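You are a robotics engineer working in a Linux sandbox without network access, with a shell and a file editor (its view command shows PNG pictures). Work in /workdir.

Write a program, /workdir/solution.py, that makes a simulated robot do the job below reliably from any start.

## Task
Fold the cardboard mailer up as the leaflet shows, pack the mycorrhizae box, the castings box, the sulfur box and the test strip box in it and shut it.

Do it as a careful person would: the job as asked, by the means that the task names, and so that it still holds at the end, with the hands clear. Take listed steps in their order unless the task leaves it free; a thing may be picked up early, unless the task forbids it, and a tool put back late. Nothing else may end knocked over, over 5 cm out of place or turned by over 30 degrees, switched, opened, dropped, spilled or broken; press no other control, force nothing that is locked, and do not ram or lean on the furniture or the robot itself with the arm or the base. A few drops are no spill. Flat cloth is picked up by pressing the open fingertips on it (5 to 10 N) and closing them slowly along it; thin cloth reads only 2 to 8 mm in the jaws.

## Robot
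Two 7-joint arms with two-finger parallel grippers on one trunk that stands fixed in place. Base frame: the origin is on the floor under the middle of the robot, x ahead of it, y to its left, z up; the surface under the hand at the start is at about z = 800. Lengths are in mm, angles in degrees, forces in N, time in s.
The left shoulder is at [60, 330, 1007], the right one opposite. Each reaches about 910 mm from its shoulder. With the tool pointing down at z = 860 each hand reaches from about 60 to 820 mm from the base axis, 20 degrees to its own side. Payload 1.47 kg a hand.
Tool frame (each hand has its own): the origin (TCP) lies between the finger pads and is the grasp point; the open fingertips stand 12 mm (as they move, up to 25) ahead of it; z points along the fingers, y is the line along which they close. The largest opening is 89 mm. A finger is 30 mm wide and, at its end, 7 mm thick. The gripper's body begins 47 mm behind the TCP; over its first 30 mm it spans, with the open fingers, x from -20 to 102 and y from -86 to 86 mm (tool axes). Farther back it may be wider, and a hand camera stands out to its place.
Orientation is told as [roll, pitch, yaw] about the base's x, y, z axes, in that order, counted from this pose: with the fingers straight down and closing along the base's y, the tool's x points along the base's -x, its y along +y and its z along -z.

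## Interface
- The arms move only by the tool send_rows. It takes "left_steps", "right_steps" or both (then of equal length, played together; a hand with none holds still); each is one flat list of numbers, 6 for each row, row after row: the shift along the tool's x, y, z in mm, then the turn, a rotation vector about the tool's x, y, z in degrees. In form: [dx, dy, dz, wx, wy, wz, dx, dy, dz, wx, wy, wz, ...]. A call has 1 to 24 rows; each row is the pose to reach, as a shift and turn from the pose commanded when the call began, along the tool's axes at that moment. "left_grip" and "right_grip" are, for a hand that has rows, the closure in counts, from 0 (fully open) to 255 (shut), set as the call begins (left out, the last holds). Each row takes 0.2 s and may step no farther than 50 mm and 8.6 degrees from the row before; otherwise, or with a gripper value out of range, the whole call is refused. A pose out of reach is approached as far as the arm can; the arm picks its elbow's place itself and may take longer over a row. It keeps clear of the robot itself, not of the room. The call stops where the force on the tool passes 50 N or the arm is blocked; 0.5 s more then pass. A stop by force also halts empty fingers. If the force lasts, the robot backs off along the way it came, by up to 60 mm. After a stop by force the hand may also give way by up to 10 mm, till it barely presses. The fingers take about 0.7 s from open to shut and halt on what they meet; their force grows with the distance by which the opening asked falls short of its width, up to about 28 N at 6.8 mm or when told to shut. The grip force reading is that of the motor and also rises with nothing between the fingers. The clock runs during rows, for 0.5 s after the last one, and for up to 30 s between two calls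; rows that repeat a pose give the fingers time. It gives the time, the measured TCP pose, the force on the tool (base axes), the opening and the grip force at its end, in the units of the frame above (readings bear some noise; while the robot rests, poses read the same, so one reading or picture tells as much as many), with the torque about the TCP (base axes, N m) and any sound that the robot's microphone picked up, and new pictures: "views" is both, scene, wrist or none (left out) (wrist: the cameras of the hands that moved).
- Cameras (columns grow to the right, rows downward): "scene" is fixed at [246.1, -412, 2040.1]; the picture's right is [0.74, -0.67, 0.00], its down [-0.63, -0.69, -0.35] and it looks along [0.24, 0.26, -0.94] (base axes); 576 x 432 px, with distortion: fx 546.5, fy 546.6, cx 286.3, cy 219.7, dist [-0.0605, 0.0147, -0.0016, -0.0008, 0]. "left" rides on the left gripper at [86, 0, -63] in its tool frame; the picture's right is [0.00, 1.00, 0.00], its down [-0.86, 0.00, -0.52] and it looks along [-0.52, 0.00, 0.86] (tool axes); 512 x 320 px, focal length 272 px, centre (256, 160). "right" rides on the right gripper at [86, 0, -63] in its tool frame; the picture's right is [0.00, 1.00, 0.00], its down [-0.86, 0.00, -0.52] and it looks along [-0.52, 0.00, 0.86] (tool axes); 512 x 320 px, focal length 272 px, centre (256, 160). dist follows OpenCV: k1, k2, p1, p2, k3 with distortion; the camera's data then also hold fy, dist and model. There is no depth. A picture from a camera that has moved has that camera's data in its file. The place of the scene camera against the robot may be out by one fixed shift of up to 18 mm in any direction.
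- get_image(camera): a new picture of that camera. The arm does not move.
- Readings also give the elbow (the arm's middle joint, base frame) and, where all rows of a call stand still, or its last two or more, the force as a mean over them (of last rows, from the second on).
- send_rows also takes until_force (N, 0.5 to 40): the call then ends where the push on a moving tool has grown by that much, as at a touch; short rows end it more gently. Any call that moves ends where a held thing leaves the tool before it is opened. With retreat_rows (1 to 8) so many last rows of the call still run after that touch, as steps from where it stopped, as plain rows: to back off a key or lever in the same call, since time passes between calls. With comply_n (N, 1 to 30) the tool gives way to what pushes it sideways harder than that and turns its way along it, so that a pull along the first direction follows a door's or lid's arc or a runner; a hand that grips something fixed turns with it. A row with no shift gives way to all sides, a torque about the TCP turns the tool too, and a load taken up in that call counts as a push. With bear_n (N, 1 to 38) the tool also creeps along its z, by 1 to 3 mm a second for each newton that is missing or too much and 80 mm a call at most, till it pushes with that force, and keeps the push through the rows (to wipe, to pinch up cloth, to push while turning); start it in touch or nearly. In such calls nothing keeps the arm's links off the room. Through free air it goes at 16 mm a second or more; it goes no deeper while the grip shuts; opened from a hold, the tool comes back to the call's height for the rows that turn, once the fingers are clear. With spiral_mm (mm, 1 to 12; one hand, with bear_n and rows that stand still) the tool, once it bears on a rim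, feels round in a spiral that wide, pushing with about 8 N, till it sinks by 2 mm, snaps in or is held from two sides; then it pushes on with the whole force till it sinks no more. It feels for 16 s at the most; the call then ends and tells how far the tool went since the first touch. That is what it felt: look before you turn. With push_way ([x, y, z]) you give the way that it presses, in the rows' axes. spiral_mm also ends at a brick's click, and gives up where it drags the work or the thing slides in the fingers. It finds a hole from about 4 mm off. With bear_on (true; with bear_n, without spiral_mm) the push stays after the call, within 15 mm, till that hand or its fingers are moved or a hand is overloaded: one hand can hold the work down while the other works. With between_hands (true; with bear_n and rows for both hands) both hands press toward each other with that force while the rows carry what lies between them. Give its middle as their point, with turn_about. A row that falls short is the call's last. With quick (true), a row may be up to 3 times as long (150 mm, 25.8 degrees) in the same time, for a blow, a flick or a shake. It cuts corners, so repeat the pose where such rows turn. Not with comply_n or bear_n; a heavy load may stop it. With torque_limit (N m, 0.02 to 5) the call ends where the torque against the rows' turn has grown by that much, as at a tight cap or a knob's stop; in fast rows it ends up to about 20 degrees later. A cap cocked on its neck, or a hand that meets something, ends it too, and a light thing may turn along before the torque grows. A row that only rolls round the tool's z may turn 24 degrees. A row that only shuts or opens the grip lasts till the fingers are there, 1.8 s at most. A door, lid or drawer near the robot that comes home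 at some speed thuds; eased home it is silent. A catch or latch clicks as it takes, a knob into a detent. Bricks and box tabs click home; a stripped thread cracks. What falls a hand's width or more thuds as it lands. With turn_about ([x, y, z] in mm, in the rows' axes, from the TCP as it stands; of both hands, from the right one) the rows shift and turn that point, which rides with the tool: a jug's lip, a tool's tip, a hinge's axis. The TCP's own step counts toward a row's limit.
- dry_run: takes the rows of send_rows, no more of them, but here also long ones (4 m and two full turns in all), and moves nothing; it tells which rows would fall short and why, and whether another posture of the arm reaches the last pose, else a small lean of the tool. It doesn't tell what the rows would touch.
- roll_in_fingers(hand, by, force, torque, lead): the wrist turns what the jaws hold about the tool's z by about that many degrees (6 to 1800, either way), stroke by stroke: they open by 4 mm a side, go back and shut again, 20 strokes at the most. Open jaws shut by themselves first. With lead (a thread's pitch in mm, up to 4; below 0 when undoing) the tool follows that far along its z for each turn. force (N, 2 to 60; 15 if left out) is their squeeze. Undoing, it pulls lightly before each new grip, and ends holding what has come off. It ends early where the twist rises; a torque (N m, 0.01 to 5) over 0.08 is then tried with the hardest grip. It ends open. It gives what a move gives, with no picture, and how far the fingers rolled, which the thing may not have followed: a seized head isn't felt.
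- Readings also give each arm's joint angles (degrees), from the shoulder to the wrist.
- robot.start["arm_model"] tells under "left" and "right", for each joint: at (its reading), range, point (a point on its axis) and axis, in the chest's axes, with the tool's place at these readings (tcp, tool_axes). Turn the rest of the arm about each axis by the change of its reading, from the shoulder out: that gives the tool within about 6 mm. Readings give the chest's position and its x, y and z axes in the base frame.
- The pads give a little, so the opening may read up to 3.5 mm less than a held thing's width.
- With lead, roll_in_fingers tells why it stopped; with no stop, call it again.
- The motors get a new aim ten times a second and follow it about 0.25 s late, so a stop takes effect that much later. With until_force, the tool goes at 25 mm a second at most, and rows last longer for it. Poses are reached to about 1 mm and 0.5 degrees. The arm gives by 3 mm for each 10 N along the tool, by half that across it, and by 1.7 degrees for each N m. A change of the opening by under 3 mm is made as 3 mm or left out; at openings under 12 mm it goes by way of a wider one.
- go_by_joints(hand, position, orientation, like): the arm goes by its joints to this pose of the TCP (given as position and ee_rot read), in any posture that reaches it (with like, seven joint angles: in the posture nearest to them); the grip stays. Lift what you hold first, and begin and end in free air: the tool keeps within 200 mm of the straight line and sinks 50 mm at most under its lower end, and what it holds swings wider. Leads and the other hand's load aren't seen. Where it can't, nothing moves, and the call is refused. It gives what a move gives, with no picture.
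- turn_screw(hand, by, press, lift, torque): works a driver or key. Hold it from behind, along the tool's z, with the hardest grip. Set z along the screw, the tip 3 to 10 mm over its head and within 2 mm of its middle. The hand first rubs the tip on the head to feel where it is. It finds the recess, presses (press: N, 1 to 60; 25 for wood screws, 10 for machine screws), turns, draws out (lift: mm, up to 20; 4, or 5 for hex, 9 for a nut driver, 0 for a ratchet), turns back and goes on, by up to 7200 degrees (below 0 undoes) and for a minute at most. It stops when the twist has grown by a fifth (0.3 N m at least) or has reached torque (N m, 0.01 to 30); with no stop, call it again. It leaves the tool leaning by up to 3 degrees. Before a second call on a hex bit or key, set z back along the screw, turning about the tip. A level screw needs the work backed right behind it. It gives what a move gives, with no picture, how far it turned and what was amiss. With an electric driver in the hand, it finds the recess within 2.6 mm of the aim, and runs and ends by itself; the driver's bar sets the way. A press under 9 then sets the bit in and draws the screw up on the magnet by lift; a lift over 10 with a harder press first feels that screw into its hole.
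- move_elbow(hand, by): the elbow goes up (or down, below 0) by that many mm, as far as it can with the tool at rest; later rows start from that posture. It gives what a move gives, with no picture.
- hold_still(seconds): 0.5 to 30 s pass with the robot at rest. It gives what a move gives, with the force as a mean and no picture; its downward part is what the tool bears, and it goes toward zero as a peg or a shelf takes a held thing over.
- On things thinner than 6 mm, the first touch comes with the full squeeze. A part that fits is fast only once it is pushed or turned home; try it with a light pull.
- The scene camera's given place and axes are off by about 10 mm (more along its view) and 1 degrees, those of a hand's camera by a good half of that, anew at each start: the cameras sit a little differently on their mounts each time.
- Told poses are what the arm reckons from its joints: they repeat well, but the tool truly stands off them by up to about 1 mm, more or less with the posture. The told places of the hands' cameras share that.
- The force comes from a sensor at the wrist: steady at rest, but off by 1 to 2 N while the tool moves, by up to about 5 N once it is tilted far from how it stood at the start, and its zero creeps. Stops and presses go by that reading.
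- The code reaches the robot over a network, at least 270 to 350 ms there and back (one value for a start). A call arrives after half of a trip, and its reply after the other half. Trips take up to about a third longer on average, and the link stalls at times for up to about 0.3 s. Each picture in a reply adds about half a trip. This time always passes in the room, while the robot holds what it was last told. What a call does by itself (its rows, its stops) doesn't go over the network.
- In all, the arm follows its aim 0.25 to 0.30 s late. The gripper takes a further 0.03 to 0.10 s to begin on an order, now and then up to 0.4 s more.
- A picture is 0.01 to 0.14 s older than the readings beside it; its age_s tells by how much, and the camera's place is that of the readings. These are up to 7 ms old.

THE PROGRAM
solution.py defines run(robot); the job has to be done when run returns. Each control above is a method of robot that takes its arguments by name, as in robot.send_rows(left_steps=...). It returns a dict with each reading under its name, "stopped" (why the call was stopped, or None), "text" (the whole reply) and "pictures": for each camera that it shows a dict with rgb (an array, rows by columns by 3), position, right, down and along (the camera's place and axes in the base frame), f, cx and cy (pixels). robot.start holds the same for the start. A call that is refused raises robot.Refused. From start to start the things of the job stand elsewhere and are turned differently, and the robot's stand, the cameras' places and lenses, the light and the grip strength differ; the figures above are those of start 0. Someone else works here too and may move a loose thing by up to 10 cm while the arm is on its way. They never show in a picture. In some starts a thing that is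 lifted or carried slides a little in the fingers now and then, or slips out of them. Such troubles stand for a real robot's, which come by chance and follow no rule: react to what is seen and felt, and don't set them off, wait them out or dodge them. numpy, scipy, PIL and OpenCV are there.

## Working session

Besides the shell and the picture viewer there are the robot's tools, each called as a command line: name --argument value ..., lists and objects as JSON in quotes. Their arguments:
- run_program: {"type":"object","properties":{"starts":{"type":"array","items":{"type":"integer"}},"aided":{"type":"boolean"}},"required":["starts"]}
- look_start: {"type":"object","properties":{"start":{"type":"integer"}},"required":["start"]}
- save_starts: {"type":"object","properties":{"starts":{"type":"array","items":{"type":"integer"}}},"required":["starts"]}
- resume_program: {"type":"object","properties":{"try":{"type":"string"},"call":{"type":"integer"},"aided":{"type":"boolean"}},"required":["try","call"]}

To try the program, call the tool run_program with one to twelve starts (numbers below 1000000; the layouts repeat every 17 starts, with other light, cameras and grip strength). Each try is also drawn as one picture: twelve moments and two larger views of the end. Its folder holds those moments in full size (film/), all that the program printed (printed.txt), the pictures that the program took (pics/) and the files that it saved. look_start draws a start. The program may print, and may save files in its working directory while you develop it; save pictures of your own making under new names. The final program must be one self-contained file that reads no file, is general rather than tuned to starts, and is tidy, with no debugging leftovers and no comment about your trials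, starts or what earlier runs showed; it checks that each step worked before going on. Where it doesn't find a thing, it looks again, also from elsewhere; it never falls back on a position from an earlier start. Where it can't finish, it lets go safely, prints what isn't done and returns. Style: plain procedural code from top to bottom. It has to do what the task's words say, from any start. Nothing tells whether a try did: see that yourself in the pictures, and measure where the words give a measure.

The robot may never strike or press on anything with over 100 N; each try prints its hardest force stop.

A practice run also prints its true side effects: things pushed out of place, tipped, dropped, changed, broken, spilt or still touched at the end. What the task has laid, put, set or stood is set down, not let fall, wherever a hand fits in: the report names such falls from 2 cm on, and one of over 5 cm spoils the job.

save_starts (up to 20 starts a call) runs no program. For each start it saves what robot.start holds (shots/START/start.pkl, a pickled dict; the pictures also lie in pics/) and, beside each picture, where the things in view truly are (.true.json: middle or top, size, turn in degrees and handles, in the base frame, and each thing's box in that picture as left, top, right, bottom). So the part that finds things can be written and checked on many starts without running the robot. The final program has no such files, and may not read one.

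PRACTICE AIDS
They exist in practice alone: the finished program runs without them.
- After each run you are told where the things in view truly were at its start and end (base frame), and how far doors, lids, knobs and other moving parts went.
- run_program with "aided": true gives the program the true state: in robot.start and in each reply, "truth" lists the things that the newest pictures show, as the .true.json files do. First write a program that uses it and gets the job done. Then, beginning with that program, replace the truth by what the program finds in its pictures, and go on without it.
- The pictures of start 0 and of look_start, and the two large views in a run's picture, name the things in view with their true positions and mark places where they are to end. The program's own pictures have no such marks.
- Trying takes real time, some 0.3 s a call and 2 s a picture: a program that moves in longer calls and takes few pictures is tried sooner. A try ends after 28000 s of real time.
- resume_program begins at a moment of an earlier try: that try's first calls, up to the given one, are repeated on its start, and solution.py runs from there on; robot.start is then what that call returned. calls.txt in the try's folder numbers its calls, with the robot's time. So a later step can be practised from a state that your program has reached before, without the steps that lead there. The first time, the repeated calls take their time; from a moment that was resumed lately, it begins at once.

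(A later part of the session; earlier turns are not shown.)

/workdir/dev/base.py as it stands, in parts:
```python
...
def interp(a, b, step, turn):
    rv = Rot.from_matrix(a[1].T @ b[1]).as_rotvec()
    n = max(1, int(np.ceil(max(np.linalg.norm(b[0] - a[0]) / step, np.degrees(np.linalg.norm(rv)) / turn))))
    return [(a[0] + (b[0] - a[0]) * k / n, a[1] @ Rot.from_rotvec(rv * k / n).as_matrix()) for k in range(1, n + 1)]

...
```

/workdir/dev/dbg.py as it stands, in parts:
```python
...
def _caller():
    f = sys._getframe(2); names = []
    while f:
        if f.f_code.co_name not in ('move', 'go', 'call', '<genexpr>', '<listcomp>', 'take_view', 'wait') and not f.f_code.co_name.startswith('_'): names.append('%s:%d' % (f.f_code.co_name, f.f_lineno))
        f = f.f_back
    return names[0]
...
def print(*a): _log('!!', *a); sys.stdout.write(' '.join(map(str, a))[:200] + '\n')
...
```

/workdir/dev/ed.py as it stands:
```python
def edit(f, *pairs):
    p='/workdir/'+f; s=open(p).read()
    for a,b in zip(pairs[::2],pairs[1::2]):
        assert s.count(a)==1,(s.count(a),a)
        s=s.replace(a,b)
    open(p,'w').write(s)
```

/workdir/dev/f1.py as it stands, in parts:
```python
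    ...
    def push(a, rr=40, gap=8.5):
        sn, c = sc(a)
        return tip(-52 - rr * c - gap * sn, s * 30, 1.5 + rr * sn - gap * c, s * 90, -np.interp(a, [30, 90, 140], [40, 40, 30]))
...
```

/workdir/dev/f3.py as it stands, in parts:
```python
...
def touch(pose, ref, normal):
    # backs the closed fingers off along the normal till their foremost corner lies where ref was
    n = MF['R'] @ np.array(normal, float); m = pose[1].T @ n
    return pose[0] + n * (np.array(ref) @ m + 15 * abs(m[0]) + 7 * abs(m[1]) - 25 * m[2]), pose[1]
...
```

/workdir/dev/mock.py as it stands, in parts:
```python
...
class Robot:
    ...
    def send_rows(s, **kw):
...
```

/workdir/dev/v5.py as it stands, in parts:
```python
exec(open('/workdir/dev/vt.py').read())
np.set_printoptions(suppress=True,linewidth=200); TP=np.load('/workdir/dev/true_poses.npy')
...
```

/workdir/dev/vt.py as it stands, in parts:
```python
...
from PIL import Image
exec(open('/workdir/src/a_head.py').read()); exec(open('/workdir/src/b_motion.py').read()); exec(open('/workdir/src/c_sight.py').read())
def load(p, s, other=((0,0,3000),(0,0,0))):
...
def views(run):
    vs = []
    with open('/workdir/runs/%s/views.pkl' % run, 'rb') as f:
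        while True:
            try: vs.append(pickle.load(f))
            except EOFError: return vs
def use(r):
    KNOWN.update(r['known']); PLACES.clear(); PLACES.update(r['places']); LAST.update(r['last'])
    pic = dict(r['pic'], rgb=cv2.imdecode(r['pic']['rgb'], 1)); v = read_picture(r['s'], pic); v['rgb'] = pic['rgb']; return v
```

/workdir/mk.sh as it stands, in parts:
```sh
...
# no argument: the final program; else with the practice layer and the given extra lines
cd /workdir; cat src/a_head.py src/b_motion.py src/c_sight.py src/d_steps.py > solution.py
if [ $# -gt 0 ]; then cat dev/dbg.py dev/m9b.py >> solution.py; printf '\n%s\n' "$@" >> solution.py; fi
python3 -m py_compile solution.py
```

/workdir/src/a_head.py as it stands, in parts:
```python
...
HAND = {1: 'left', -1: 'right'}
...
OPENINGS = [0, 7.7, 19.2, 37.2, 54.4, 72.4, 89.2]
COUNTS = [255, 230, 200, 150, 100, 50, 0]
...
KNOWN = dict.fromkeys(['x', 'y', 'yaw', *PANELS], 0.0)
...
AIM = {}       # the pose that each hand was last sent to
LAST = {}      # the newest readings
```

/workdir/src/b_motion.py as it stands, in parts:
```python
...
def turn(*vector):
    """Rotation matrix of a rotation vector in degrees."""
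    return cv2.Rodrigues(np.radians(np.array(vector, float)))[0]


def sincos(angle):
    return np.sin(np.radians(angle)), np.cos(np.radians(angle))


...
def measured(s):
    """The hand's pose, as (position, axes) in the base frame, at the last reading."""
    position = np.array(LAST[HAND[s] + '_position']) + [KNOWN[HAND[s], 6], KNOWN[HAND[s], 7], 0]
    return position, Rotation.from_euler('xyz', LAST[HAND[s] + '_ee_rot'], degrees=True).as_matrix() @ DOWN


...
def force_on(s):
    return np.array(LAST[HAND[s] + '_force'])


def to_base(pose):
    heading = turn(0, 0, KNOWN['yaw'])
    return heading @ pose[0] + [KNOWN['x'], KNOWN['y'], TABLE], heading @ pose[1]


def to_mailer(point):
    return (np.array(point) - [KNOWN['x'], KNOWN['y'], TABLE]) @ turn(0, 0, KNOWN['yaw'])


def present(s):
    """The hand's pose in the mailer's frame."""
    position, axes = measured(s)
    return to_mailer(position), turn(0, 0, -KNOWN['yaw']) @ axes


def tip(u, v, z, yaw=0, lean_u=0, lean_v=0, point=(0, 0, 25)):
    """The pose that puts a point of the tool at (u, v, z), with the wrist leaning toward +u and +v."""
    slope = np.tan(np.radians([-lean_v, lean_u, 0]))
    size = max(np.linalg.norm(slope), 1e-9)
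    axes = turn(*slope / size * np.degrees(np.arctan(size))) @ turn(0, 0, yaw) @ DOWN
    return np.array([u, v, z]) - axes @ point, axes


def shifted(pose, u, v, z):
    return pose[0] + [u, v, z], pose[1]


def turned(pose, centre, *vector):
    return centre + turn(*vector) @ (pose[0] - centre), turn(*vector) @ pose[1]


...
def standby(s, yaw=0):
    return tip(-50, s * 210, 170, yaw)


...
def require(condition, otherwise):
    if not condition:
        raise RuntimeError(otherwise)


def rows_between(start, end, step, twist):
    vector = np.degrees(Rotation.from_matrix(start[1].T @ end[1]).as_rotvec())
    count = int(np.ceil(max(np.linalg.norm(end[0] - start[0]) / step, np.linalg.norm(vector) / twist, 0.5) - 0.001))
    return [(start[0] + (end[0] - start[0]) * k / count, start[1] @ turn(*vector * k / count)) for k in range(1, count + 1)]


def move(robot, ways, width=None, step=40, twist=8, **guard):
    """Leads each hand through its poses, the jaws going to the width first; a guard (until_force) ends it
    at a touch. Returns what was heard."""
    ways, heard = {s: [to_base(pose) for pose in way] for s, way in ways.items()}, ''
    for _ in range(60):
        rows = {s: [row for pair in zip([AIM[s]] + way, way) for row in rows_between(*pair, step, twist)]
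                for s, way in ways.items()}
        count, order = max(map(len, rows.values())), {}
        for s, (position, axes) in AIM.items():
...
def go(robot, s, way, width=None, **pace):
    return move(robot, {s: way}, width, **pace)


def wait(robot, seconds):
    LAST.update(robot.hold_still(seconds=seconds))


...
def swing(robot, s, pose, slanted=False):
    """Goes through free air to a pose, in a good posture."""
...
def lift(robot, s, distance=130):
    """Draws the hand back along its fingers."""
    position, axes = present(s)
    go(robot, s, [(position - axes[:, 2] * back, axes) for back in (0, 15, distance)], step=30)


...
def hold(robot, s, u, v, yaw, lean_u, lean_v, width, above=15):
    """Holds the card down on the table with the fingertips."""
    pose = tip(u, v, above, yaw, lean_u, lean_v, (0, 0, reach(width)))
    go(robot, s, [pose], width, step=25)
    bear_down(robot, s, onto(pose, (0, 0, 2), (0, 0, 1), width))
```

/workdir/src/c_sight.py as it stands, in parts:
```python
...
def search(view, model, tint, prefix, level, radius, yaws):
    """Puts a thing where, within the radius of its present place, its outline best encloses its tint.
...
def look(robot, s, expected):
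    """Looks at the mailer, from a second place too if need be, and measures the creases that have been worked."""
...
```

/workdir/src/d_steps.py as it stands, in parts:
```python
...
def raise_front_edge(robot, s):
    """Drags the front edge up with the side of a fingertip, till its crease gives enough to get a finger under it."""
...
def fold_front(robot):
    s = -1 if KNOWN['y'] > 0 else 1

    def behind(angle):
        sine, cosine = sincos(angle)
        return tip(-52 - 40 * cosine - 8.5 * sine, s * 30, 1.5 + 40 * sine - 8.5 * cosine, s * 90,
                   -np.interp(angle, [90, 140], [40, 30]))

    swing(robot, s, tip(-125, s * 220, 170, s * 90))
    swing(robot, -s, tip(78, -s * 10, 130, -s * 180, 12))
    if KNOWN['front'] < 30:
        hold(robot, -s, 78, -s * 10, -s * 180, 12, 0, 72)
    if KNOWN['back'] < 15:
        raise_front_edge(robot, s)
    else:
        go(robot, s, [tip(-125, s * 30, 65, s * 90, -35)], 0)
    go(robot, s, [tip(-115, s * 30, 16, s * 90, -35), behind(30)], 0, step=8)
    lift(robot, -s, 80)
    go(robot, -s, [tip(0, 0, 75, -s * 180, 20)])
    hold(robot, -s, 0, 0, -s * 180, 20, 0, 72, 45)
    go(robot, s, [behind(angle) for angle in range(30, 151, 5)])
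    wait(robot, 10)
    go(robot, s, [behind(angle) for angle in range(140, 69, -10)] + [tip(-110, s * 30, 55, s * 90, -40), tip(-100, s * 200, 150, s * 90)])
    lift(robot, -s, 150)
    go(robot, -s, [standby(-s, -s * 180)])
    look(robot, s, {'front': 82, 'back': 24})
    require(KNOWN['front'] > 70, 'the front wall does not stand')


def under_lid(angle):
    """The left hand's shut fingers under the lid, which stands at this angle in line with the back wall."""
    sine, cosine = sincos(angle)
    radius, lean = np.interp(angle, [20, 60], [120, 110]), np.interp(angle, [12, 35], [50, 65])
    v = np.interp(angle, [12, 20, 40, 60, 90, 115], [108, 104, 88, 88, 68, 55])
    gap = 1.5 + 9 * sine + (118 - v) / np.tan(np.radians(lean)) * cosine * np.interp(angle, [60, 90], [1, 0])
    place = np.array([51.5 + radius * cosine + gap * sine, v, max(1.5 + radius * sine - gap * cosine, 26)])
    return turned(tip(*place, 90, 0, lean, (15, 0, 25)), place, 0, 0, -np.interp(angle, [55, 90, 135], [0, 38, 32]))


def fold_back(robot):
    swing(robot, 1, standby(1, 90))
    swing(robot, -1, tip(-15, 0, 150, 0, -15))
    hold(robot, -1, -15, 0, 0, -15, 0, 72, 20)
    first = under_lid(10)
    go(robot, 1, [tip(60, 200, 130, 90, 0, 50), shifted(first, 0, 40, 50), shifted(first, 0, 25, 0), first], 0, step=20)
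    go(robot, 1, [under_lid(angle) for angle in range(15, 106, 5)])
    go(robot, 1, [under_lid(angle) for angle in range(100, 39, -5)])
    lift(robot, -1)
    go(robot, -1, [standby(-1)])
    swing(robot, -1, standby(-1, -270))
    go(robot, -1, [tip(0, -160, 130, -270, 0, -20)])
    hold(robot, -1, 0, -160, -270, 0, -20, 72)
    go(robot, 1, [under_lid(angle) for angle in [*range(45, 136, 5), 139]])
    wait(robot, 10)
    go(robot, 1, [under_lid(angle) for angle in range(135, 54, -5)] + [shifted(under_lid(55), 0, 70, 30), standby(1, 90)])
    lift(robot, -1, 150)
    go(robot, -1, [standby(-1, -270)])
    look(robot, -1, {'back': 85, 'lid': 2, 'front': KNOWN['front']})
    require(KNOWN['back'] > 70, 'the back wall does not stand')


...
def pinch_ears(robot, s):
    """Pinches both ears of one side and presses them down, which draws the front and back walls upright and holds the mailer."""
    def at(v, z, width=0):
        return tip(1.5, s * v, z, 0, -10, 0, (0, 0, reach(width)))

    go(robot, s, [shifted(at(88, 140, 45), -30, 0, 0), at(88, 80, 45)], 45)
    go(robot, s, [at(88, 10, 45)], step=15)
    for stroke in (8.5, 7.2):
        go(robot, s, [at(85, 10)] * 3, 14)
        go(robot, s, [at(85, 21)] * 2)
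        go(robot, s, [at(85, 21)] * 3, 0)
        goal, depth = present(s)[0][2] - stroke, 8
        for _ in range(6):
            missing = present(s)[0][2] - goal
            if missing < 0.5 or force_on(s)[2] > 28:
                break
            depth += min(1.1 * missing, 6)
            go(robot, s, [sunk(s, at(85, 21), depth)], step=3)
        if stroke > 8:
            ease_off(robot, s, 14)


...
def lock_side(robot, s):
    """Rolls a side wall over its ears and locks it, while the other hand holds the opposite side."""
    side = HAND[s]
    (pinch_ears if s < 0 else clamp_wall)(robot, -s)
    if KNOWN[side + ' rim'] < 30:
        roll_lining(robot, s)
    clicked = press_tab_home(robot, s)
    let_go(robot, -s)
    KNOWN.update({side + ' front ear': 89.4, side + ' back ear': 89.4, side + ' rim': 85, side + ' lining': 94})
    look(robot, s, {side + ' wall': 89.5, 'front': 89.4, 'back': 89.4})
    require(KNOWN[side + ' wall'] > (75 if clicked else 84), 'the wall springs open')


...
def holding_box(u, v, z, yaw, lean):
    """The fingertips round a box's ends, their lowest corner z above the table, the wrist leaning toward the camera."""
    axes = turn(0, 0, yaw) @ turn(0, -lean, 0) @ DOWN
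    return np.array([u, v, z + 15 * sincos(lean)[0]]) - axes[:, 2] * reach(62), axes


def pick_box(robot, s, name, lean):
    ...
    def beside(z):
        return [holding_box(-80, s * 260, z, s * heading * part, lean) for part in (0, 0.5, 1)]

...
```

```bash
cd /workdir && cat > /tmp/e5.py <<'EOF'
import sys; sys.path.insert(0, '/workdir/dev')
from ed import edit
b = open('/workdir/src/b_motion.py').read(); s = open('/workdir/src/d_steps.py').read()
edit('src/b_motion.py',
b[b.index("def present(s):"):b.index("def tip(")],
'''def from_base(pose):
    return to_mailer(pose[0]), turn(0, 0, -KNOWN['yaw']) @ pose[1]


def present(s):
    """The hand's pose in the mailer's frame."""
    return from_base(measured(s))


''',
b[b.index("def move("):b.index("def go(")],
'''def send(robot, rows, width, guard):
    """Sends rows (poses in the base frame, for one or both hands) and notes where each hand is then aimed."""
    order = dict(guard)
    for s, poses in rows.items():
        position, axes = AIM[s]
        steps = [[*(pose[0] - position) @ axes, *Rotation.from_matrix(axes.T @ pose[1]).as_rotvec(degrees=True)] for pose in poses]
        order[HAND[s] + '_steps'] = np.round(steps, 3).ravel().tolist()
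        if width is not None:
            order[HAND[s] + '_grip'] = int(round(np.interp(width, OPENINGS, COUNTS)))
    LAST.update(robot.send_rows(**order))
    for s in HAND:
        # The aim is taken from the reading unless the hand is being pushed off it; a stop resets both hands.
        aim, force = rows[s][-1] if s in rows else AIM[s], np.linalg.norm(force_on(s))
        pushed = s not in rows or (force > 4 and np.linalg.norm(aim[0] - measured(s)[0]) < 3 + force)
        AIM[s] = aim if pushed and not LAST['stopped'] else measured(s)


def move(robot, ways, width=None, step=40, twist=8, **guard):
    """Leads each hand through its poses, the jaws going to the width first; a guard (until_force) ends it
    at a touch. A hand that is holding the card down keeps its push. Returns what was heard."""
    ways, heard, jolts = {s: [to_base(pose) for pose in way] for s, way in ways.items()}, '', 0
    resting = {s: AIM[s] for s in HAND if s not in ways}
    for _ in range(60):
        rows = {s: [row for pair in zip([AIM[s]] + way, way) for row in rows_between(*pair, step, twist)]
                for s, way in ways.items()}
        count = max(map(len, rows.values()))
        rows = {s: poses + poses[-1:] * (count - len(poses)) for s, poses in rows.items()}
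        send(robot, {s: poses[:24] for s, poses in rows.items()}, width, guard)
        heard += ' '.join(re.findall('heard: (.*)', LAST['text']))
        done, stopped = min(count, 24), LAST['stopped']
        if stopped:
            if 'held thing left' not in stopped:
                if guard:
                    break
                jolts += 1
                require(jolts < 3 and not any(HAND[s] + ' hand' in stopped for s in ways), 'a move was stopped: ' + stopped)
            row = re.search(r'row (\\d+)', stopped)
            done = int(row.group(1)) - 1 if row else 0
            for s, aim in resting.items():
                if np.linalg.norm(aim[0] - AIM[s][0]) > 4:
                    go(robot, s, [from_base(aim)], step=5)
        if done == count:
            break
        ways = {s: poses[done:] for s, poses in rows.items()}
    return heard


''')
edit('src/d_steps.py',
'''    if KNOWN['back'] < 15:
        raise_front_edge(robot, s)
    else:
''', '''    if KNOWN['front'] < 30 and KNOWN['back'] < 15:
        raise_front_edge(robot, s)
    else:
''',
s[s.index("def under_lid("):s.index("    require(KNOWN['back'] > 70")],
'''def under_lid(s, angle):
    """The shut fingers under the lid, which stands at this angle in line with the back wall."""
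    sine, cosine = sincos(angle)
    radius, lean = np.interp(angle, [20, 60], [120, 110]), np.interp(angle, [12, 35], [50, 65])
    v = np.interp(angle, [12, 20, 40, 60, 90, 115], [108, 104, 88, 88, 68, 55])
    gap = 1.5 + 9 * sine + (118 - v) / np.tan(np.radians(lean)) * cosine * np.interp(angle, [60, 90], [1, 0])
    place = np.array([51.5 + radius * cosine + gap * sine, s * v, max(1.5 + radius * sine - gap * cosine, 26)])
    return turned(tip(*place, s * 90, 0, s * lean, (15, 0, 25)), place, 0, 0, -s * np.interp(angle, [55, 90, 135], [0, 38, 32]))


def fold_back(robot):
    s = 1 if KNOWN['y'] > 0 else -1
    swing(robot, s, standby(s, s * 90))
    swing(robot, -s, tip(5, 0, 170, 0, -15))
    go(robot, -s, [tip(5, 0, 50, 0, -10), tip(0, 0, 18, 0, -10)], 72, step=20)
    hold(robot, -s, -15, 0, 0, -15, 0, 72)
    first = under_lid(s, 10)
    go(robot, s, [tip(60, s * 200, 130, s * 90, 0, s * 50), shifted(first, 0, s * 40, 50), shifted(first, 0, s * 25, 0), first], 0, step=20)
    go(robot, s, [under_lid(s, angle) for angle in range(15, 106, 5)])
    go(robot, s, [under_lid(s, angle) for angle in range(100, 39, -5)])
    lift(robot, -s)
    go(robot, -s, [standby(-s)])
    swing(robot, -s, standby(-s, -s * 270))
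    go(robot, -s, [tip(0, -s * 160, 130, -s * 270, 0, -s * 20)])
    hold(robot, -s, 0, -s * 160, -s * 270, 0, -s * 20, 72)
    go(robot, s, [under_lid(s, angle) for angle in [*range(45, 136, 5), 139]])
    wait(robot, 10)
    go(robot, s, [under_lid(s, angle) for angle in range(135, 54, -5)] + [shifted(under_lid(s, 55), 0, s * 70, 30), standby(s, s * 90)])
    lift(robot, -s, 150)
    go(robot, -s, [standby(-s, -s * 270)])
    look(robot, -s, {'back': 85, 'lid': 2, 'front': KNOWN['front']})
''',
"    for stroke in (8.5, 7.2):", "    for stroke in (8.5, 4.4):",
"holding_box(-80, s * 260,", "holding_box(-58, s * 260,",
"look(robot, s, {side + ' wall': 89.5, 'front': 89.4, 'back': 89.4})", "look(robot, s, {side + ' wall': 89.5})",
"side + ' rim': 85, side + ' lining': 94})", "side + ' rim': 91, side + ' lining': 88,\n                  'front': 89.5, 'back': 89.5})",
)
edit('dev/dbg.py', "('move', 'go', 'call',", "('move', 'send', 'go', 'call',")
EOF
python3 /tmp/e5.py && ./mk.sh '_HELP = False' && python3 dev/mock.py; cat > /tmp/t.py <<'EOF'
exec(open('/workdir/dev/vt.py').read())
for r in views('068_start7'):
    if r['n']==297:
        v=use(r)
        for px in ((200,15),(450,36)):
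            d=v['axes']@[*(np.array(px)-v['centre'])/v['f'],1]; print(v['position']+d*(800-v['position'][2])/d[2])
EOF
python3 /tmp/t.py
```

```text
!! The mailer is folded, packed and shut.
The mailer is folded, packed and shut.
calls 436 t 1033 {'the hand finds nothing to press on': 10, "the fingertip gets no hold on the card's edge": 3}
[329.54522782 101.34499145 800.        ]
[327.5059577  318.81040735 800.        ]
```

run_program --starts '[3,16,5,12]' --aided true

```text
start 3: the program ran to its end; ended at 992 s after 409 calls; force stops 0; side effects: none; picture: runs/069_start3/film.png
truly, at the start (base frame, mm): cardboard mailer middle [533.0, -82.0, 801.0], turned -91.0 degrees; mycorrhizae box middle [451.0, 168.0, 810.0], turned 1.0 degrees; cardboard mailer inside top [537.0, -82.0, 803.0], turned -91.0 degrees; castings box middle [590.0, 168.0, 810.0], turned 16.0 degrees; sulfur box middle [453.0, -384.0, 810.0], turned -11.0 degrees; test strip box middle [584.0, -386.0, 810.0], turned 0.0 degrees; cardboard mailer right front ear middle [454.0, -188.0, 801.0], turned to -0.0 degrees (shut 90.0, open 0.0); cardboard mailer right inner wall middle [530.0, -256.0, 801.0], turned to -0.0 degrees (shut 90.0, open 0.0); cardboard mailer right wall top middle [530.0, -227.0, 801.0], turned to -0.0 degrees (shut 90.0, open 0.0); cardboard mailer right outer wall middle [531.0, -197.0, 801.0], turned to -0.0 degrees (shut 90.0, open 0.0); cardboard mailer left front ear middle [458.0, 26.0, 801.0], turned to -0.0 degrees (shut 90.0, open 0.0); cardboard mailer left wall top middle [535.0, 62.0, 801.0], turned to -0.0 degrees (shut 90.0, open 0.0); cardboard mailer left inner wall middle [535.0, 91.0, 801.0], turned to -0.0 degrees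 (shut 90.0, open 0.0); cardboard mailer left outer wall middle [534.0, 33.0, 801.0], turned to -0.0 degrees (shut 90.0, open 0.0); cardboard mailer front wall middle [455.0, -81.0, 801.0], turned to 0.0 degrees (shut 90.0, open 0.0); cardboard mailer left back ear middle [611.0, 24.0, 801.0], turned to 0.0 degrees (shut 90.0, open 0.0)
truly, at the end (base frame, mm): cardboard mailer inside top [509.0, -98.0, 803.0], turned -86.0 degrees; cardboard mailer right wall top middle [510.0, -183.0, 854.0], turned to 93.1 degrees (shut 90.0, open 0.0); cardboard mailer left wall top middle [499.0, -13.0, 854.0], turned to 92.2 degrees (shut 90.0, open 0.0); cardboard mailer right outer wall middle [511.0, -187.0, 828.0], turned to 89.5 degrees (shut 90.0, open 0.0); cardboard mailer left outer wall middle [499.0, -10.0, 828.0], turned to 89.5 degrees (shut 90.0, open 0.0); cardboard mailer right lid wing middle [510.0, -175.0, 834.0], turned to 88.8 degrees (shut 90.0, open 0.0); cardboard mailer left lid wing middle [500.0, -21.0, 834.0], turned to 88.8 degrees (shut 90.0, open 0.0); cardboard mailer right inner wall middle [510.0, -179.0, 828.0], turned to 86.1 degrees (shut 90.0, open 0.0); cardboard mailer left inner wall middle [499.0, -17.0, 829.0], turned to 87.1 degrees (shut 90.0, open 0.0); cardboard mailer lid middle [505.0, -98.0, 853.0], turned to 90.4 degrees (shut 90.0, open 0.0); cardboard mailer tuck flap middle [456.0, -102.0, 829.0], turned to 89.2 degrees (shut 90.0, open 0.0); cardboard mailer front wall middle [453.0, -102.0, 828.0], turned to 89.1 degrees (shut 90.0, open 0.0); cardboard mailer back wall middle [555.0, -95.0, 828.0], turned to 91.3 degrees (shut 90.0, open 0.0); small spray bottle middle [670.0, -585.0, 912.0], turned 110.0 degrees;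 small spray bottle trigger middle [680.0, -614.0, 980.0], turned to -0.0 degrees (shut 0.0, open 20.0); potting scoop middle [608.0, 431.0, 821.0], turned -83.0 degrees
truly, parts that move: cardboard mailer right front ear turns from 90 (shut) to 0 (open) degrees: -0 at the start, -3.1 to 150.8 on the way, 89.4 at the end; cardboard mailer right inner wall turns from 90 (shut) to 0 (open) degrees: -0 at the start, -0 to 103.6 on the way, 86.1 at the end; cardboard mailer right wall top turns from 90 (shut) to 0 (open) degrees: -0 at the start, -0 to 98.3 on the way, 93.1 at the end; cardboard mailer right outer wall turns from 90 (shut) to 0 (open) degrees: -0 at the start, -0.1 to 91.6 on the way, 89.5 at the end; cardboard mailer left front ear turns from 90 (shut) to 0 (open) degrees: -0 at the start, -3.1 to 149.1 on the way, 89.4 at the end; cardboard mailer left wall top turns from 90 (shut) to 0 (open) degrees: -0 at the start, -0.2 to 98.1 on the way, 92.2 at the end; cardboard mailer left inner wall turns from 90 (shut) to 0 (open) degrees: -0 at the start, -0 to 103.3 on the way, 87.1 at the end; cardboard mailer left outer wall turns from 90 (shut) to 0 (open) degrees: -0 at the start, -0.1 to 90.5 on the way, 89.5 at the end
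Could not pack the castings box: the jaws shut on nothing
The mailer is folded, packed and shut.

start 16: the program ran to its end; ended at 1173 s after 494 calls; force stops 0; side effects: none; picture: runs/069_start16/film.png
truly, at the start (base frame, mm): cardboard mailer middle [599.0, 92.0, 801.0], turned -98.0 degrees; mycorrhizae box middle [499.0, 375.0, 810.0], turned -4.0 degrees; cardboard mailer inside top [603.0, 92.0, 803.0], turned -98.0 degrees; castings box middle [602.0, 370.0, 810.0], turned -6.0 degrees; sulfur box middle [502.0, -175.0, 810.0], turned -21.0 degrees; test strip box middle [611.0, -209.0, 810.0], turned 14.0 degrees; cardboard mailer right front ear middle [507.0, -3.0, 801.0], turned to -0.0 degrees (shut 90.0, open 0.0); cardboard mailer right inner wall middle [574.0, -80.0, 801.0], turned to -0.0 degrees (shut 90.0, open 0.0); cardboard mailer right wall top middle [578.0, -51.0, 801.0], turned to -0.0 degrees (shut 90.0, open 0.0); cardboard mailer right outer wall middle [582.0, -22.0, 801.0], turned to -0.0 degrees (shut 90.0, open 0.0); cardboard mailer front wall middle [522.0, 103.0, 801.0], turned to 0.0 degrees (shut 90.0, open 0.0); cardboard mailer left front ear middle [538.0, 209.0, 801.0], turned to -0.0 degrees (shut 90.0, open 0.0); cardboard mailer right back ear middle [659.0, -25.0, 801.0], turned to 0.0 degrees (shut 90.0, open 0.0); cardboard mailer left wall top middle [620.0, 236.0, 801.0], turned to -0.0 degrees (shut 90.0, open 0.0); cardboard mailer left outer wall middle [615.0, 206.0, 801.0], turned to -0.0 degrees (shut 90.0, open 0.0); cardboard mailer left inner wall middle [624.0, 264.0, 801.0], turned to -0.0 degrees (shut 90.0, open 0.0)
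truly, at the end (base frame, mm): cardboard mailer middle [485.0, 113.0, 801.0], turned -85.0 degrees; mycorrhizae box middle [512.0, 151.0, 813.0], turned -85.0 degrees; cardboard mailer inside top [489.0, 113.0, 803.0], turned -85.0 degrees; castings box middle [474.0, 151.0, 813.0], turned -85.0 degrees; sulfur box middle [518.0, 82.0, 813.0], turned 95.0 degrees; test strip box middle [478.0, 80.0, 813.0], turned 93.0 degrees; cardboard mailer right lid wing middle [489.0, 35.0, 868.0], turned to 87.7 degrees (shut 90.0, open 0.0); cardboard mailer left lid wing middle [476.0, 190.0, 868.0], turned to 87.7 degrees (shut 90.0, open 0.0); cardboard mailer right wall top middle [492.0, 28.0, 854.0], turned to 93.3 degrees (shut 90.0, open 0.0); cardboard mailer left wall top middle [478.0, 198.0, 854.0], turned to 93.3 degrees (shut 90.0, open 0.0); cardboard mailer right outer wall middle [492.0, 24.0, 828.0], turned to 89.5 degrees (shut 90.0, open 0.0); cardboard mailer left outer wall middle [477.0, 201.0, 828.0], turned to 89.5 degrees (shut 90.0, open 0.0); cardboard mailer tuck flap middle [431.0, 108.0, 908.0], turned to 44.9 degrees (shut 90.0, open 0.0); cardboard mailer lid middle [494.0, 113.0, 883.0], turned to 53.6 degrees (shut 90.0, open 0.0); cardboard mailer front wall middle [434.0, 108.0, 828.0], turned to 90.7 degrees (shut 90.0, open 0.0); cardboard mailer back wall middle [535.0, 117.0, 828.0], turned to 91.3 degrees (shut 90.0, open 0.0)
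truly, parts that move: cardboard mailer right front ear turns from 90 (shut) to 0 (open) degrees: -0 at the start, -2.9 to 150 on the way, 89.4 at the end; cardboard mailer right inner wall turns from 90 (shut) to 0 (open) degrees: -0 at the start, -0 to 109.2 on the way, 85.9 at the end; cardboard mailer right wall top turns from 90 (shut) to 0 (open) degrees: -0 at the start, -0.2 to 97.9 on the way, 93.3 at the end; cardboard mailer right outer wall turns from 90 (shut) to 0 (open) degrees: -0 at the start, -0.1 to 90.8 on the way, 89.5 at the end; cardboard mailer front wall turns from 90 (shut) to 0 (open) degrees: 0 at the start, 0 to 135.9 on the way, 90.7 at the end; cardboard mailer left front ear turns from 90 (shut) to 0 (open) degrees: -0 at the start, -2.9 to 147.5 on the way, 89.4 at the end; cardboard mailer right back ear turns from 90 (shut) to 0 (open) degrees: 0 at the start, -9.8 to 142.7 on the way, 89.4 at the end; cardboard mailer left wall top turns from 90 (shut) to 0 (open) degrees: -0 at the start, -0 to 98.3 on the way, 93.3 at the end
Could not shut the lid: the lid does not stay shut
Could not shut the lid: the lid does not stay shut
Could not shut the lid: the lid does not stay shut
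Could not shut the lid: the lid does not stay shut
Not done: shut the lid

start 5: the program ran to its end; ended at 964 s after 393 calls; force stops 0; side effects: none; picture: runs/069_start5/film.png
truly, at the start (base frame, mm): cardboard mailer middle [585.0, 53.0, 801.0], turned -88.0 degrees; mycorrhizae box middle [493.0, 274.0, 810.0], turned 24.0 degrees; cardboard mailer inside top [589.0, 53.0, 803.0], turned -88.0 degrees; castings box middle [615.0, 317.0, 810.0], turned 0.0 degrees; sulfur box middle [520.0, -252.0, 810.0], turned -1.0 degrees; test strip box middle [649.0, -208.0, 810.0], turned -5.0 degrees; cardboard mailer left front ear middle [505.0, 158.0, 801.0], turned to -0.0 degrees (shut 90.0, open 0.0); cardboard mailer right front ear middle [511.0, -57.0, 801.0], turned to -0.0 degrees (shut 90.0, open 0.0); cardboard mailer front wall middle [507.0, 51.0, 801.0], turned to 0.0 degrees (shut 90.0, open 0.0); cardboard mailer right inner wall middle [590.0, -121.0, 801.0], turned to -0.0 degrees (shut 90.0, open 0.0); cardboard mailer right wall top middle [589.0, -92.0, 801.0], turned to -0.0 degrees (shut 90.0, open 0.0); cardboard mailer left outer wall middle [581.0, 168.0, 801.0], turned to -0.0 degrees (shut 90.0, open 0.0); cardboard mailer left wall top middle [580.0, 198.0, 801.0], turned to -0.0 degrees (shut 90.0, open 0.0); cardboard mailer right outer wall middle [588.0, -62.0, 801.0], turned to -0.0 degrees (shut 90.0, open 0.0); cardboard mailer left inner wall middle [580.0, 227.0, 801.0], turned to -0.0 degrees (shut 90.0, open 0.0); cardboard mailer left back ear middle [658.0, 162.0, 801.0], turned to 0.0 degrees (shut 90.0, open 0.0)
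truly, at the end (base frame, mm): mycorrhizae box middle [538.0, 75.0, 813.0], turned -82.0 degrees; cardboard mailer inside top [521.0, 40.0, 803.0], turned -84.0 degrees; castings box middle [496.0, 71.0, 813.0], turned -81.0 degrees; sulfur box middle [548.0, 10.0, 813.0], turned 96.0 degrees; test strip box middle [503.0, 5.0, 813.0], turned 96.0 degrees; cardboard mailer right wall top middle [527.0, -45.0, 854.0], turned to 93.0 degrees (shut 90.0, open 0.0); cardboard mailer left wall top middle [508.0, 124.0, 854.0], turned to 93.5 degrees (shut 90.0, open 0.0); cardboard mailer right outer wall middle [527.0, -48.0, 828.0], turned to 89.5 degrees (shut 90.0, open 0.0); cardboard mailer left outer wall middle [507.0, 128.0, 828.0], turned to 89.5 degrees (shut 90.0, open 0.0); cardboard mailer right lid wing middle [526.0, -37.0, 834.0], turned to 88.8 degrees (shut 90.0, open 0.0); cardboard mailer left lid wing middle [509.0, 117.0, 834.0], turned to 88.8 degrees (shut 90.0, open 0.0); cardboard mailer right inner wall middle [526.0, -41.0, 828.0], turned to 86.2 degrees (shut 90.0, open 0.0); cardboard mailer left inner wall middle [508.0, 121.0, 828.0], turned to 85.7 degrees (shut 90.0, open 0.0); cardboard mailer lid middle [517.0, 40.0, 853.0], turned to 90.2 degrees (shut 90.0, open 0.0); cardboard mailer tuck flap middle [468.0, 34.0, 829.0], turned to 89.3 degrees (shut 90.0, open 0.0); cardboard mailer front wall middle [465.0, 34.0, 828.0], turned to 89.1 degrees (shut 90.0, open 0.0)
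truly, parts that move: cardboard mailer left front ear turns from 90 (shut) to 0 (open) degrees: -0 at the start, -3.3 to 148.3 on the way, 89.4 at the end; cardboard mailer right front ear turns from 90 (shut) to 0 (open) degrees: -0 at the start, -3.3 to 151.3 on the way, 89.4 at the end; cardboard mailer front wall turns from 90 (shut) to 0 (open) degrees: 0 at the start, 0 to 136.2 on the way, 89.1 at the end; cardboard mailer right inner wall turns from 90 (shut) to 0 (open) degrees: -0 at the start, -0 to 108.1 on the way, 86.2 at the end; cardboard mailer right wall top turns from 90 (shut) to 0 (open) degrees: -0 at the start, -0.2 to 98.1 on the way, 93 at the end; cardboard mailer left outer wall turns from 90 (shut) to 0 (open) degrees: -0 at the start, -0.1 to 90.8 on the way, 89.5 at the end; cardboard mailer left wall top turns from 90 (shut) to 0 (open) degrees: -0 at the start, -0 to 98.3 on the way, 93.5 at the end; cardboard mailer right outer wall turns from 90 (shut) to 0 (open) degrees: -0 at the start, -0.1 to 92.5 on the way, 89.5 at the end
The mailer is folded, packed and shut.

start 12: the program ran to its end; ended at 1039 s after 430 calls; force stops 2, the hardest at 50 N; side effects: none; picture: runs/069_start12/film.png
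truly, at the start (base frame, mm): cardboard mailer middle [499.0, 39.0, 801.0], turned -78.0 degrees; mycorrhizae box middle [406.0, 310.0, 810.0], turned 11.0 degrees; cardboard mailer inside top [503.0, 40.0, 803.0], turned -78.0 degrees; castings box middle [521.0, 305.0, 810.0], turned -31.0 degrees; sulfur box middle [433.0, -244.0, 810.0], turned -3.0 degrees; test strip box middle [544.0, -259.0, 810.0], turned 0.0 degrees; cardboard mailer right front ear middle [446.0, -82.0, 801.0], turned to -0.0 degrees (shut 90.0, open 0.0); cardboard mailer front wall middle [423.0, 23.0, 801.0], turned to 0.0 degrees (shut 90.0, open 0.0); cardboard mailer right outer wall middle [522.0, -74.0, 801.0], turned to -0.0 degrees (shut 90.0, open 0.0); cardboard mailer right wall top middle [528.0, -103.0, 801.0], turned to -0.0 degrees (shut 90.0, open 0.0); cardboard mailer left front ear middle [403.0, 128.0, 801.0], turned to -0.0 degrees (shut 90.0, open 0.0); cardboard mailer right inner wall middle [534.0, -132.0, 801.0], turned to -0.0 degrees (shut 90.0, open 0.0); cardboard mailer left wall top middle [470.0, 181.0, 801.0], turned to -0.0 degrees (shut 90.0, open 0.0); cardboard mailer left outer wall middle [476.0, 151.0, 801.0], turned to -0.0 degrees (shut 90.0, open 0.0); cardboard mailer left inner wall middle [464.0, 209.0, 801.0], turned to -0.0 degrees (shut 90.0, open 0.0); cardboard mailer right back ear middle [596.0, -51.0, 801.0], turned to 0.0 degrees (shut 90.0, open 0.0)
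truly, at the end (base frame, mm): mycorrhizae box middle [508.0, 63.0, 813.0], turned -85.0 degrees; cardboard mailer inside top [489.0, 27.0, 803.0], turned -84.0 degrees; castings box middle [464.0, 57.0, 813.0], turned -85.0 degrees; sulfur box middle [515.0, -4.0, 813.0], turned 94.0 degrees; test strip box middle [472.0, -8.0, 813.0], turned 96.0 degrees; cardboard mailer right wall top middle [493.0, -58.0, 854.0], turned to 93.3 degrees (shut 90.0, open 0.0); cardboard mailer left wall top middle [476.0, 112.0, 854.0], turned to 93.6 degrees (shut 90.0, open 0.0); cardboard mailer right outer wall middle [493.0, -61.0, 828.0], turned to 89.5 degrees (shut 90.0, open 0.0); cardboard mailer left outer wall middle [476.0, 115.0, 828.0], turned to 89.5 degrees (shut 90.0, open 0.0); cardboard mailer right lid wing middle [493.0, -50.0, 833.0], turned to 88.8 degrees (shut 90.0, open 0.0); cardboard mailer right inner wall middle [493.0, -54.0, 828.0], turned to 86.0 degrees (shut 90.0, open 0.0); cardboard mailer left lid wing middle [478.0, 104.0, 833.0], turned to 88.8 degrees (shut 90.0, open 0.0); cardboard mailer left inner wall middle [477.0, 108.0, 828.0], turned to 85.6 degrees (shut 90.0, open 0.0); cardboard mailer lid middle [485.0, 27.0, 852.0], turned to 91.5 degrees (shut 90.0, open 0.0); cardboard mailer front wall middle [433.0, 22.0, 828.0], turned to 89.3 degrees (shut 90.0, open 0.0); cardboard mailer tuck flap middle [436.0, 22.0, 827.0], turned to 88.0 degrees (shut 90.0, open 0.0)
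truly, parts that move: cardboard mailer right front ear turns from 90 (shut) to 0 (open) degrees: -0 at the start, -2.3 to 150.9 on the way, 89.4 at the end; cardboard mailer front wall turns from 90 (shut) to 0 (open) degrees: 0 at the start, 0 to 135.6 on the way, 89.3 at the end; cardboard mailer right outer wall turns from 90 (shut) to 0 (open) degrees: -0 at the start, -0 to 90.5 on the way, 89.5 at the end; cardboard mailer right wall top turns from 90 (shut) to 0 (open) degrees: -0 at the start, -0.2 to 98 on the way, 93.3 at the end; cardboard mailer left front ear turns from 90 (shut) to 0 (open) degrees: -0 at the start, -2.3 to 149.9 on the way, 89.4 at the end; cardboard mailer right inner wall turns from 90 (shut) to 0 (open) degrees: -0 at the start, -0 to 109 on the way, 86 at the end; cardboard mailer left wall top turns from 90 (shut) to 0 (open) degrees: -0 at the start, -0 to 98.1 on the way, 93.6 at the end; cardboard mailer left outer wall turns from 90 (shut) to 0 (open) degrees: -0 at the start, -0 to 91.2 on the way, 89.5 at the end
Could not lock the left wall: a move was stopped: stopped in row 12 (left hand): the force on the tool passed its limit at 50 N (the readings are from after the stop); the commanded pose is now the me
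Could not lock the left wall: a move was stopped: stopped in row 12 (left hand): the force on the tool passed its limit at 50 N (the readings are from after the stop); the commanded pose is now the me
The mailer is folded, packed and shut.
```

View /workdir/runs/069_start5/film.png

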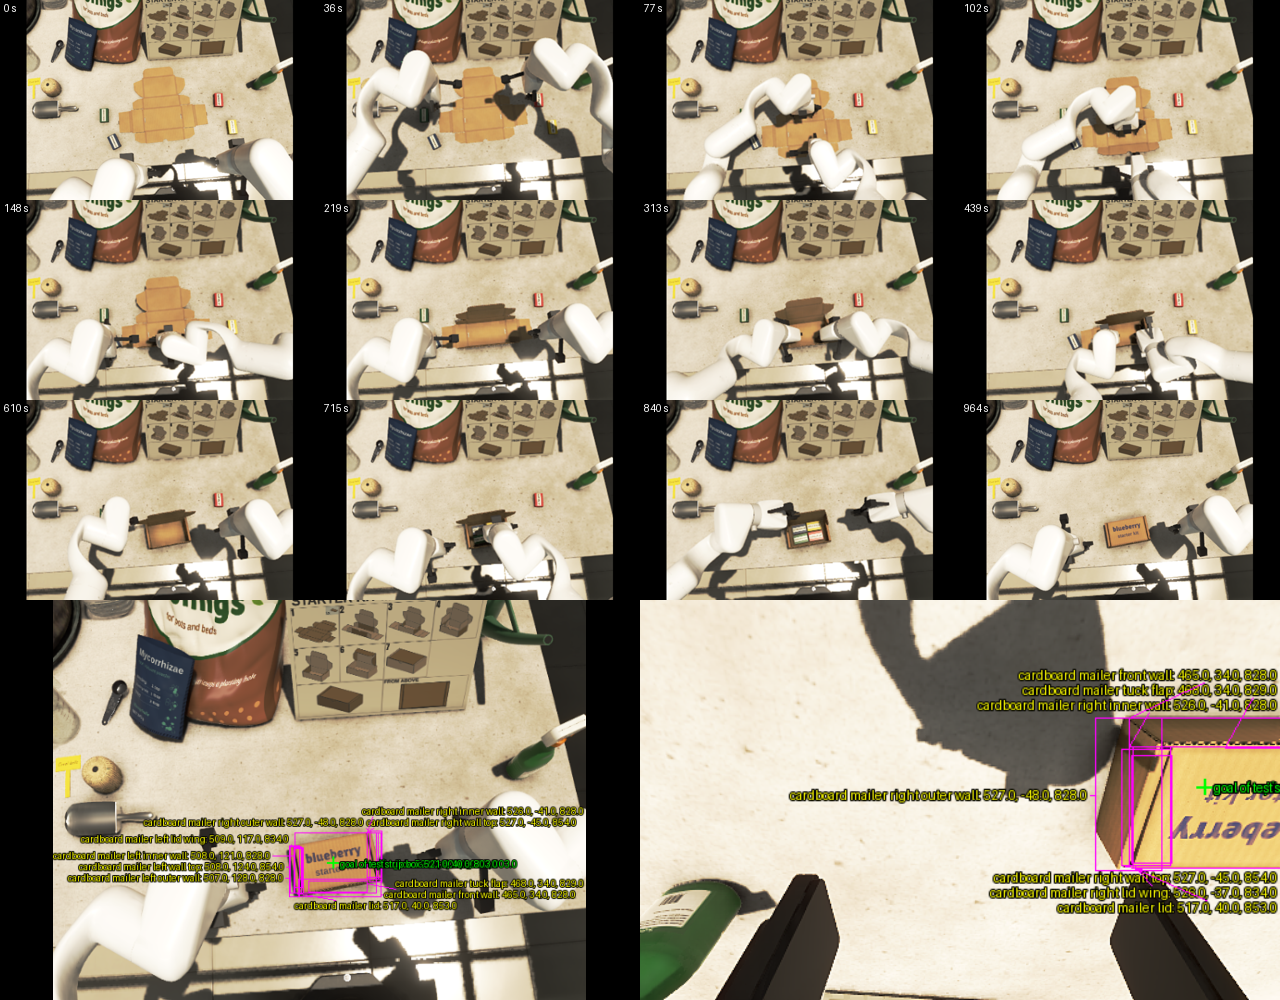

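```bash
cd /workdir; for r in 16 5; do sed -n '/== shut the lid/,/SEEN/p' runs/069_start$r/log.txt | cut -c1-170 | grep -v "swing:\|look:"; done; sed -n '/== fold the left wing/,/== shut/p' runs/069_start16/log.txt | grep "SEEN\|@\|TUCK" | cut -c1-170
```

```text
== shut the lid t=884
369 shut_lid:1009 L(104,190,115) w71
371 shut_lid:1013 R(43,-57,203) w46 NOTE right hand out of reach, approached as far as the arm can: row 6 (row 6: the arm is stretched; short by 23.0 mm and 0.0 degrees)
372 shut_lid:1014 R(42,-52,199) F(-0.6,-0.1,0.8) w46 NOTE right hand out of reach, approached as far as the arm can: row 2 (row 2: the arm is stretched; short by 9.0 mm a
373 shut_lid:1015 R(41,-45,193) w46 NOTE right hand out of reach, approached as far as the arm can: row 1 (row 1: the arm is stretched; short by 21.0 mm and 0.0 degrees)
374 shut_lid:1016 L(75,-1.9,26) w71
375 shut_lid:1017 L(68,-0.8,27) w71 LID=2
376 shut_lid:1018 R(4.2,-21,151) F(-1.6,-6.5,13) w50 LID=12 @[515, 105, 2, 0]
377 shut_lid:1018 R(-20,-5.2,118) F(-0.8,-1.2,3.8) w49 LID=21 TUCK=79 @[515, 114, 0, 0] NOTE stopped in row 14 (right hand): the held thing left the tool; the commanded p
378 shut_lid:1018 [l (4.2,-0.8,-2.6)] R(-17,0.4,92) F(-6.0,-5.9,14) w51 LID=36 TUCK=74 rwg=85 @[516, 115, 0, 6]
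379 shut_lid:1019 R(-29,2.3,69) F(-6.4,-2.6,10) w50 B=88 LID=53 TUCK=72 lwg=88 rwg=88 @[515, 116, 0, 3]
380 shut_lid:1020 [l (10,-0.9,-4.6)] R(-37,4.9,83) F(-10,-2.2,16) w74 LID=58 TUCK=60 @[514, 118, -1, 18]
381 shut_lid:1021 [l (4.5,0.5,-2.3)] R(-40,1.1,56) F(-5.8,-3.4,6.0) w75 LID=71 TUCK=56 @[514, 118, 0, 10]
382 shut_lid:1022 R(-66,0.1,66) F(-2.0,-0.9,2.4) w71 B=91 LID=68 TUCK=45 @[513, 117, 0, 0] NOTE stopped in row 8 (right hand): the held thing left the tool; the commanded
383 shut_lid:1022 R(-64,0.3,68) F(-2.4,-0.3,2.2) w71 @[516, 117, 1, 0]
384 shut_lid:1023 R(-67,-1.3,51) F(-1.1,-0.6,1.8) w70 LID=84
385 shut_lid:1024 R(-50,-210,176) w69 LID=46
386 shut_lid:1025 L(-51,211,176) F(-1.3,-0.2,-0.3) w71
   SEEN True 0.94 err (-0.6,1.5,0.1) LID=44/46 TUCK=91/45
== shut the lid t=909
375 shut_lid:1009 L(104,189,114) F(1.4,-1.1,1.5) w71
377 shut_lid:1013 R(50,-12,199) F(-0.2,-0.5,1.7) w46 NOTE right hand out of reach, approached as far as the arm can: row 7 (row 7: the arm is stretched; short by 13.0 mm 
378 shut_lid:1014 R(53,0.6,171) F(-0.6,-0.7,1.9) w46
379 shut_lid:1015 R(-24,0.1,115) F(-0.3,-1.4,4.8) w46 B=91 LID=41 TUCK=66 lwg=87 rwg=87
380 shut_lid:1016 L(74,-0.1,26) F(1.4,-0.8,1.0) w71
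381 shut_lid:1017 L(69,-1.1,28) F(1.6,-0.5,1.2) w71
382 shut_lid:1018 R(-19,0.6,84) F(-3.6,-1.4,3.7) w46 LID=54 TUCK=106
383 shut_lid:1019 R(-26,0.5,66) F(-1.3,0.2,3.4) w46 LID=68 TUCK=103 lwg=88 rwg=88
384 shut_lid:1020 R(-33,-0.8,73) F(0.5,-0.9,3.0) w70
385 shut_lid:1021 R(-38,-0.2,54) F(0.5,-2.0,5.8) w70 LID=90 TUCK=90
386 shut_lid:1022 R(-66,0.3,66) F(-0.3,-0.6,1.1) w69
387 shut_lid:1023 R(-66,-0.9,53) F(0.8,0.7,3.6) w70
388 shut_lid:1024 R(-51,-210,174) F(-0.1,-0.4,1.2) w69
389 shut_lid:1025 L(-50,210,176) F(-1.4,0.2,-0.9) w71
   SEEN True 0.98 err (-0.9,1.4,0.5) LID=89/90
318 crease_wing:963 L(28,62,109) F(-1.2,3.1,-0.7) w0 LID=-1 lwg=141 @[515, 95, 2, 0]
320 crease_wing:965 L(28,175,151) F(-0.1,0.6,-0.9) w0 LID=0 lwg=85 @[517, 97, 2, 0]
   SEEN True 0.99 err (-0.8,-0.9,0.3) LID=0/0 lwg=86/85
335 crease_wing:963 R(27,-63,110) F(-1.8,-2.8,0.8) w0 LID=-1 rwg=140 @[515, 98, 2, 0]
   SEEN True 0.98 err (0.2,2.2,-0.5) LID=-2/-0 rwg=86/83
355 crease_tuck:976 [l (-1.2,-0.4,13)] R(46,-32,155) F(-2.6,0,2.2) w3 LID=-6 TUCK=92 @[517, 98, 1, 0]
357 crease_tuck:978 [l (1.6,-0.5,10)] R(34,-32,165) F(-0.6,-2.0,5.5) w3 LID=1 TUCK=61
358 release_tuck:945 [l (-0.7,0.5,12)] R(34,-32,165) w36 TUCK=54
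   SEEN True 0.96 err (0.3,1.7,-0.1) LID=-1/1 TUCK=55/54
```

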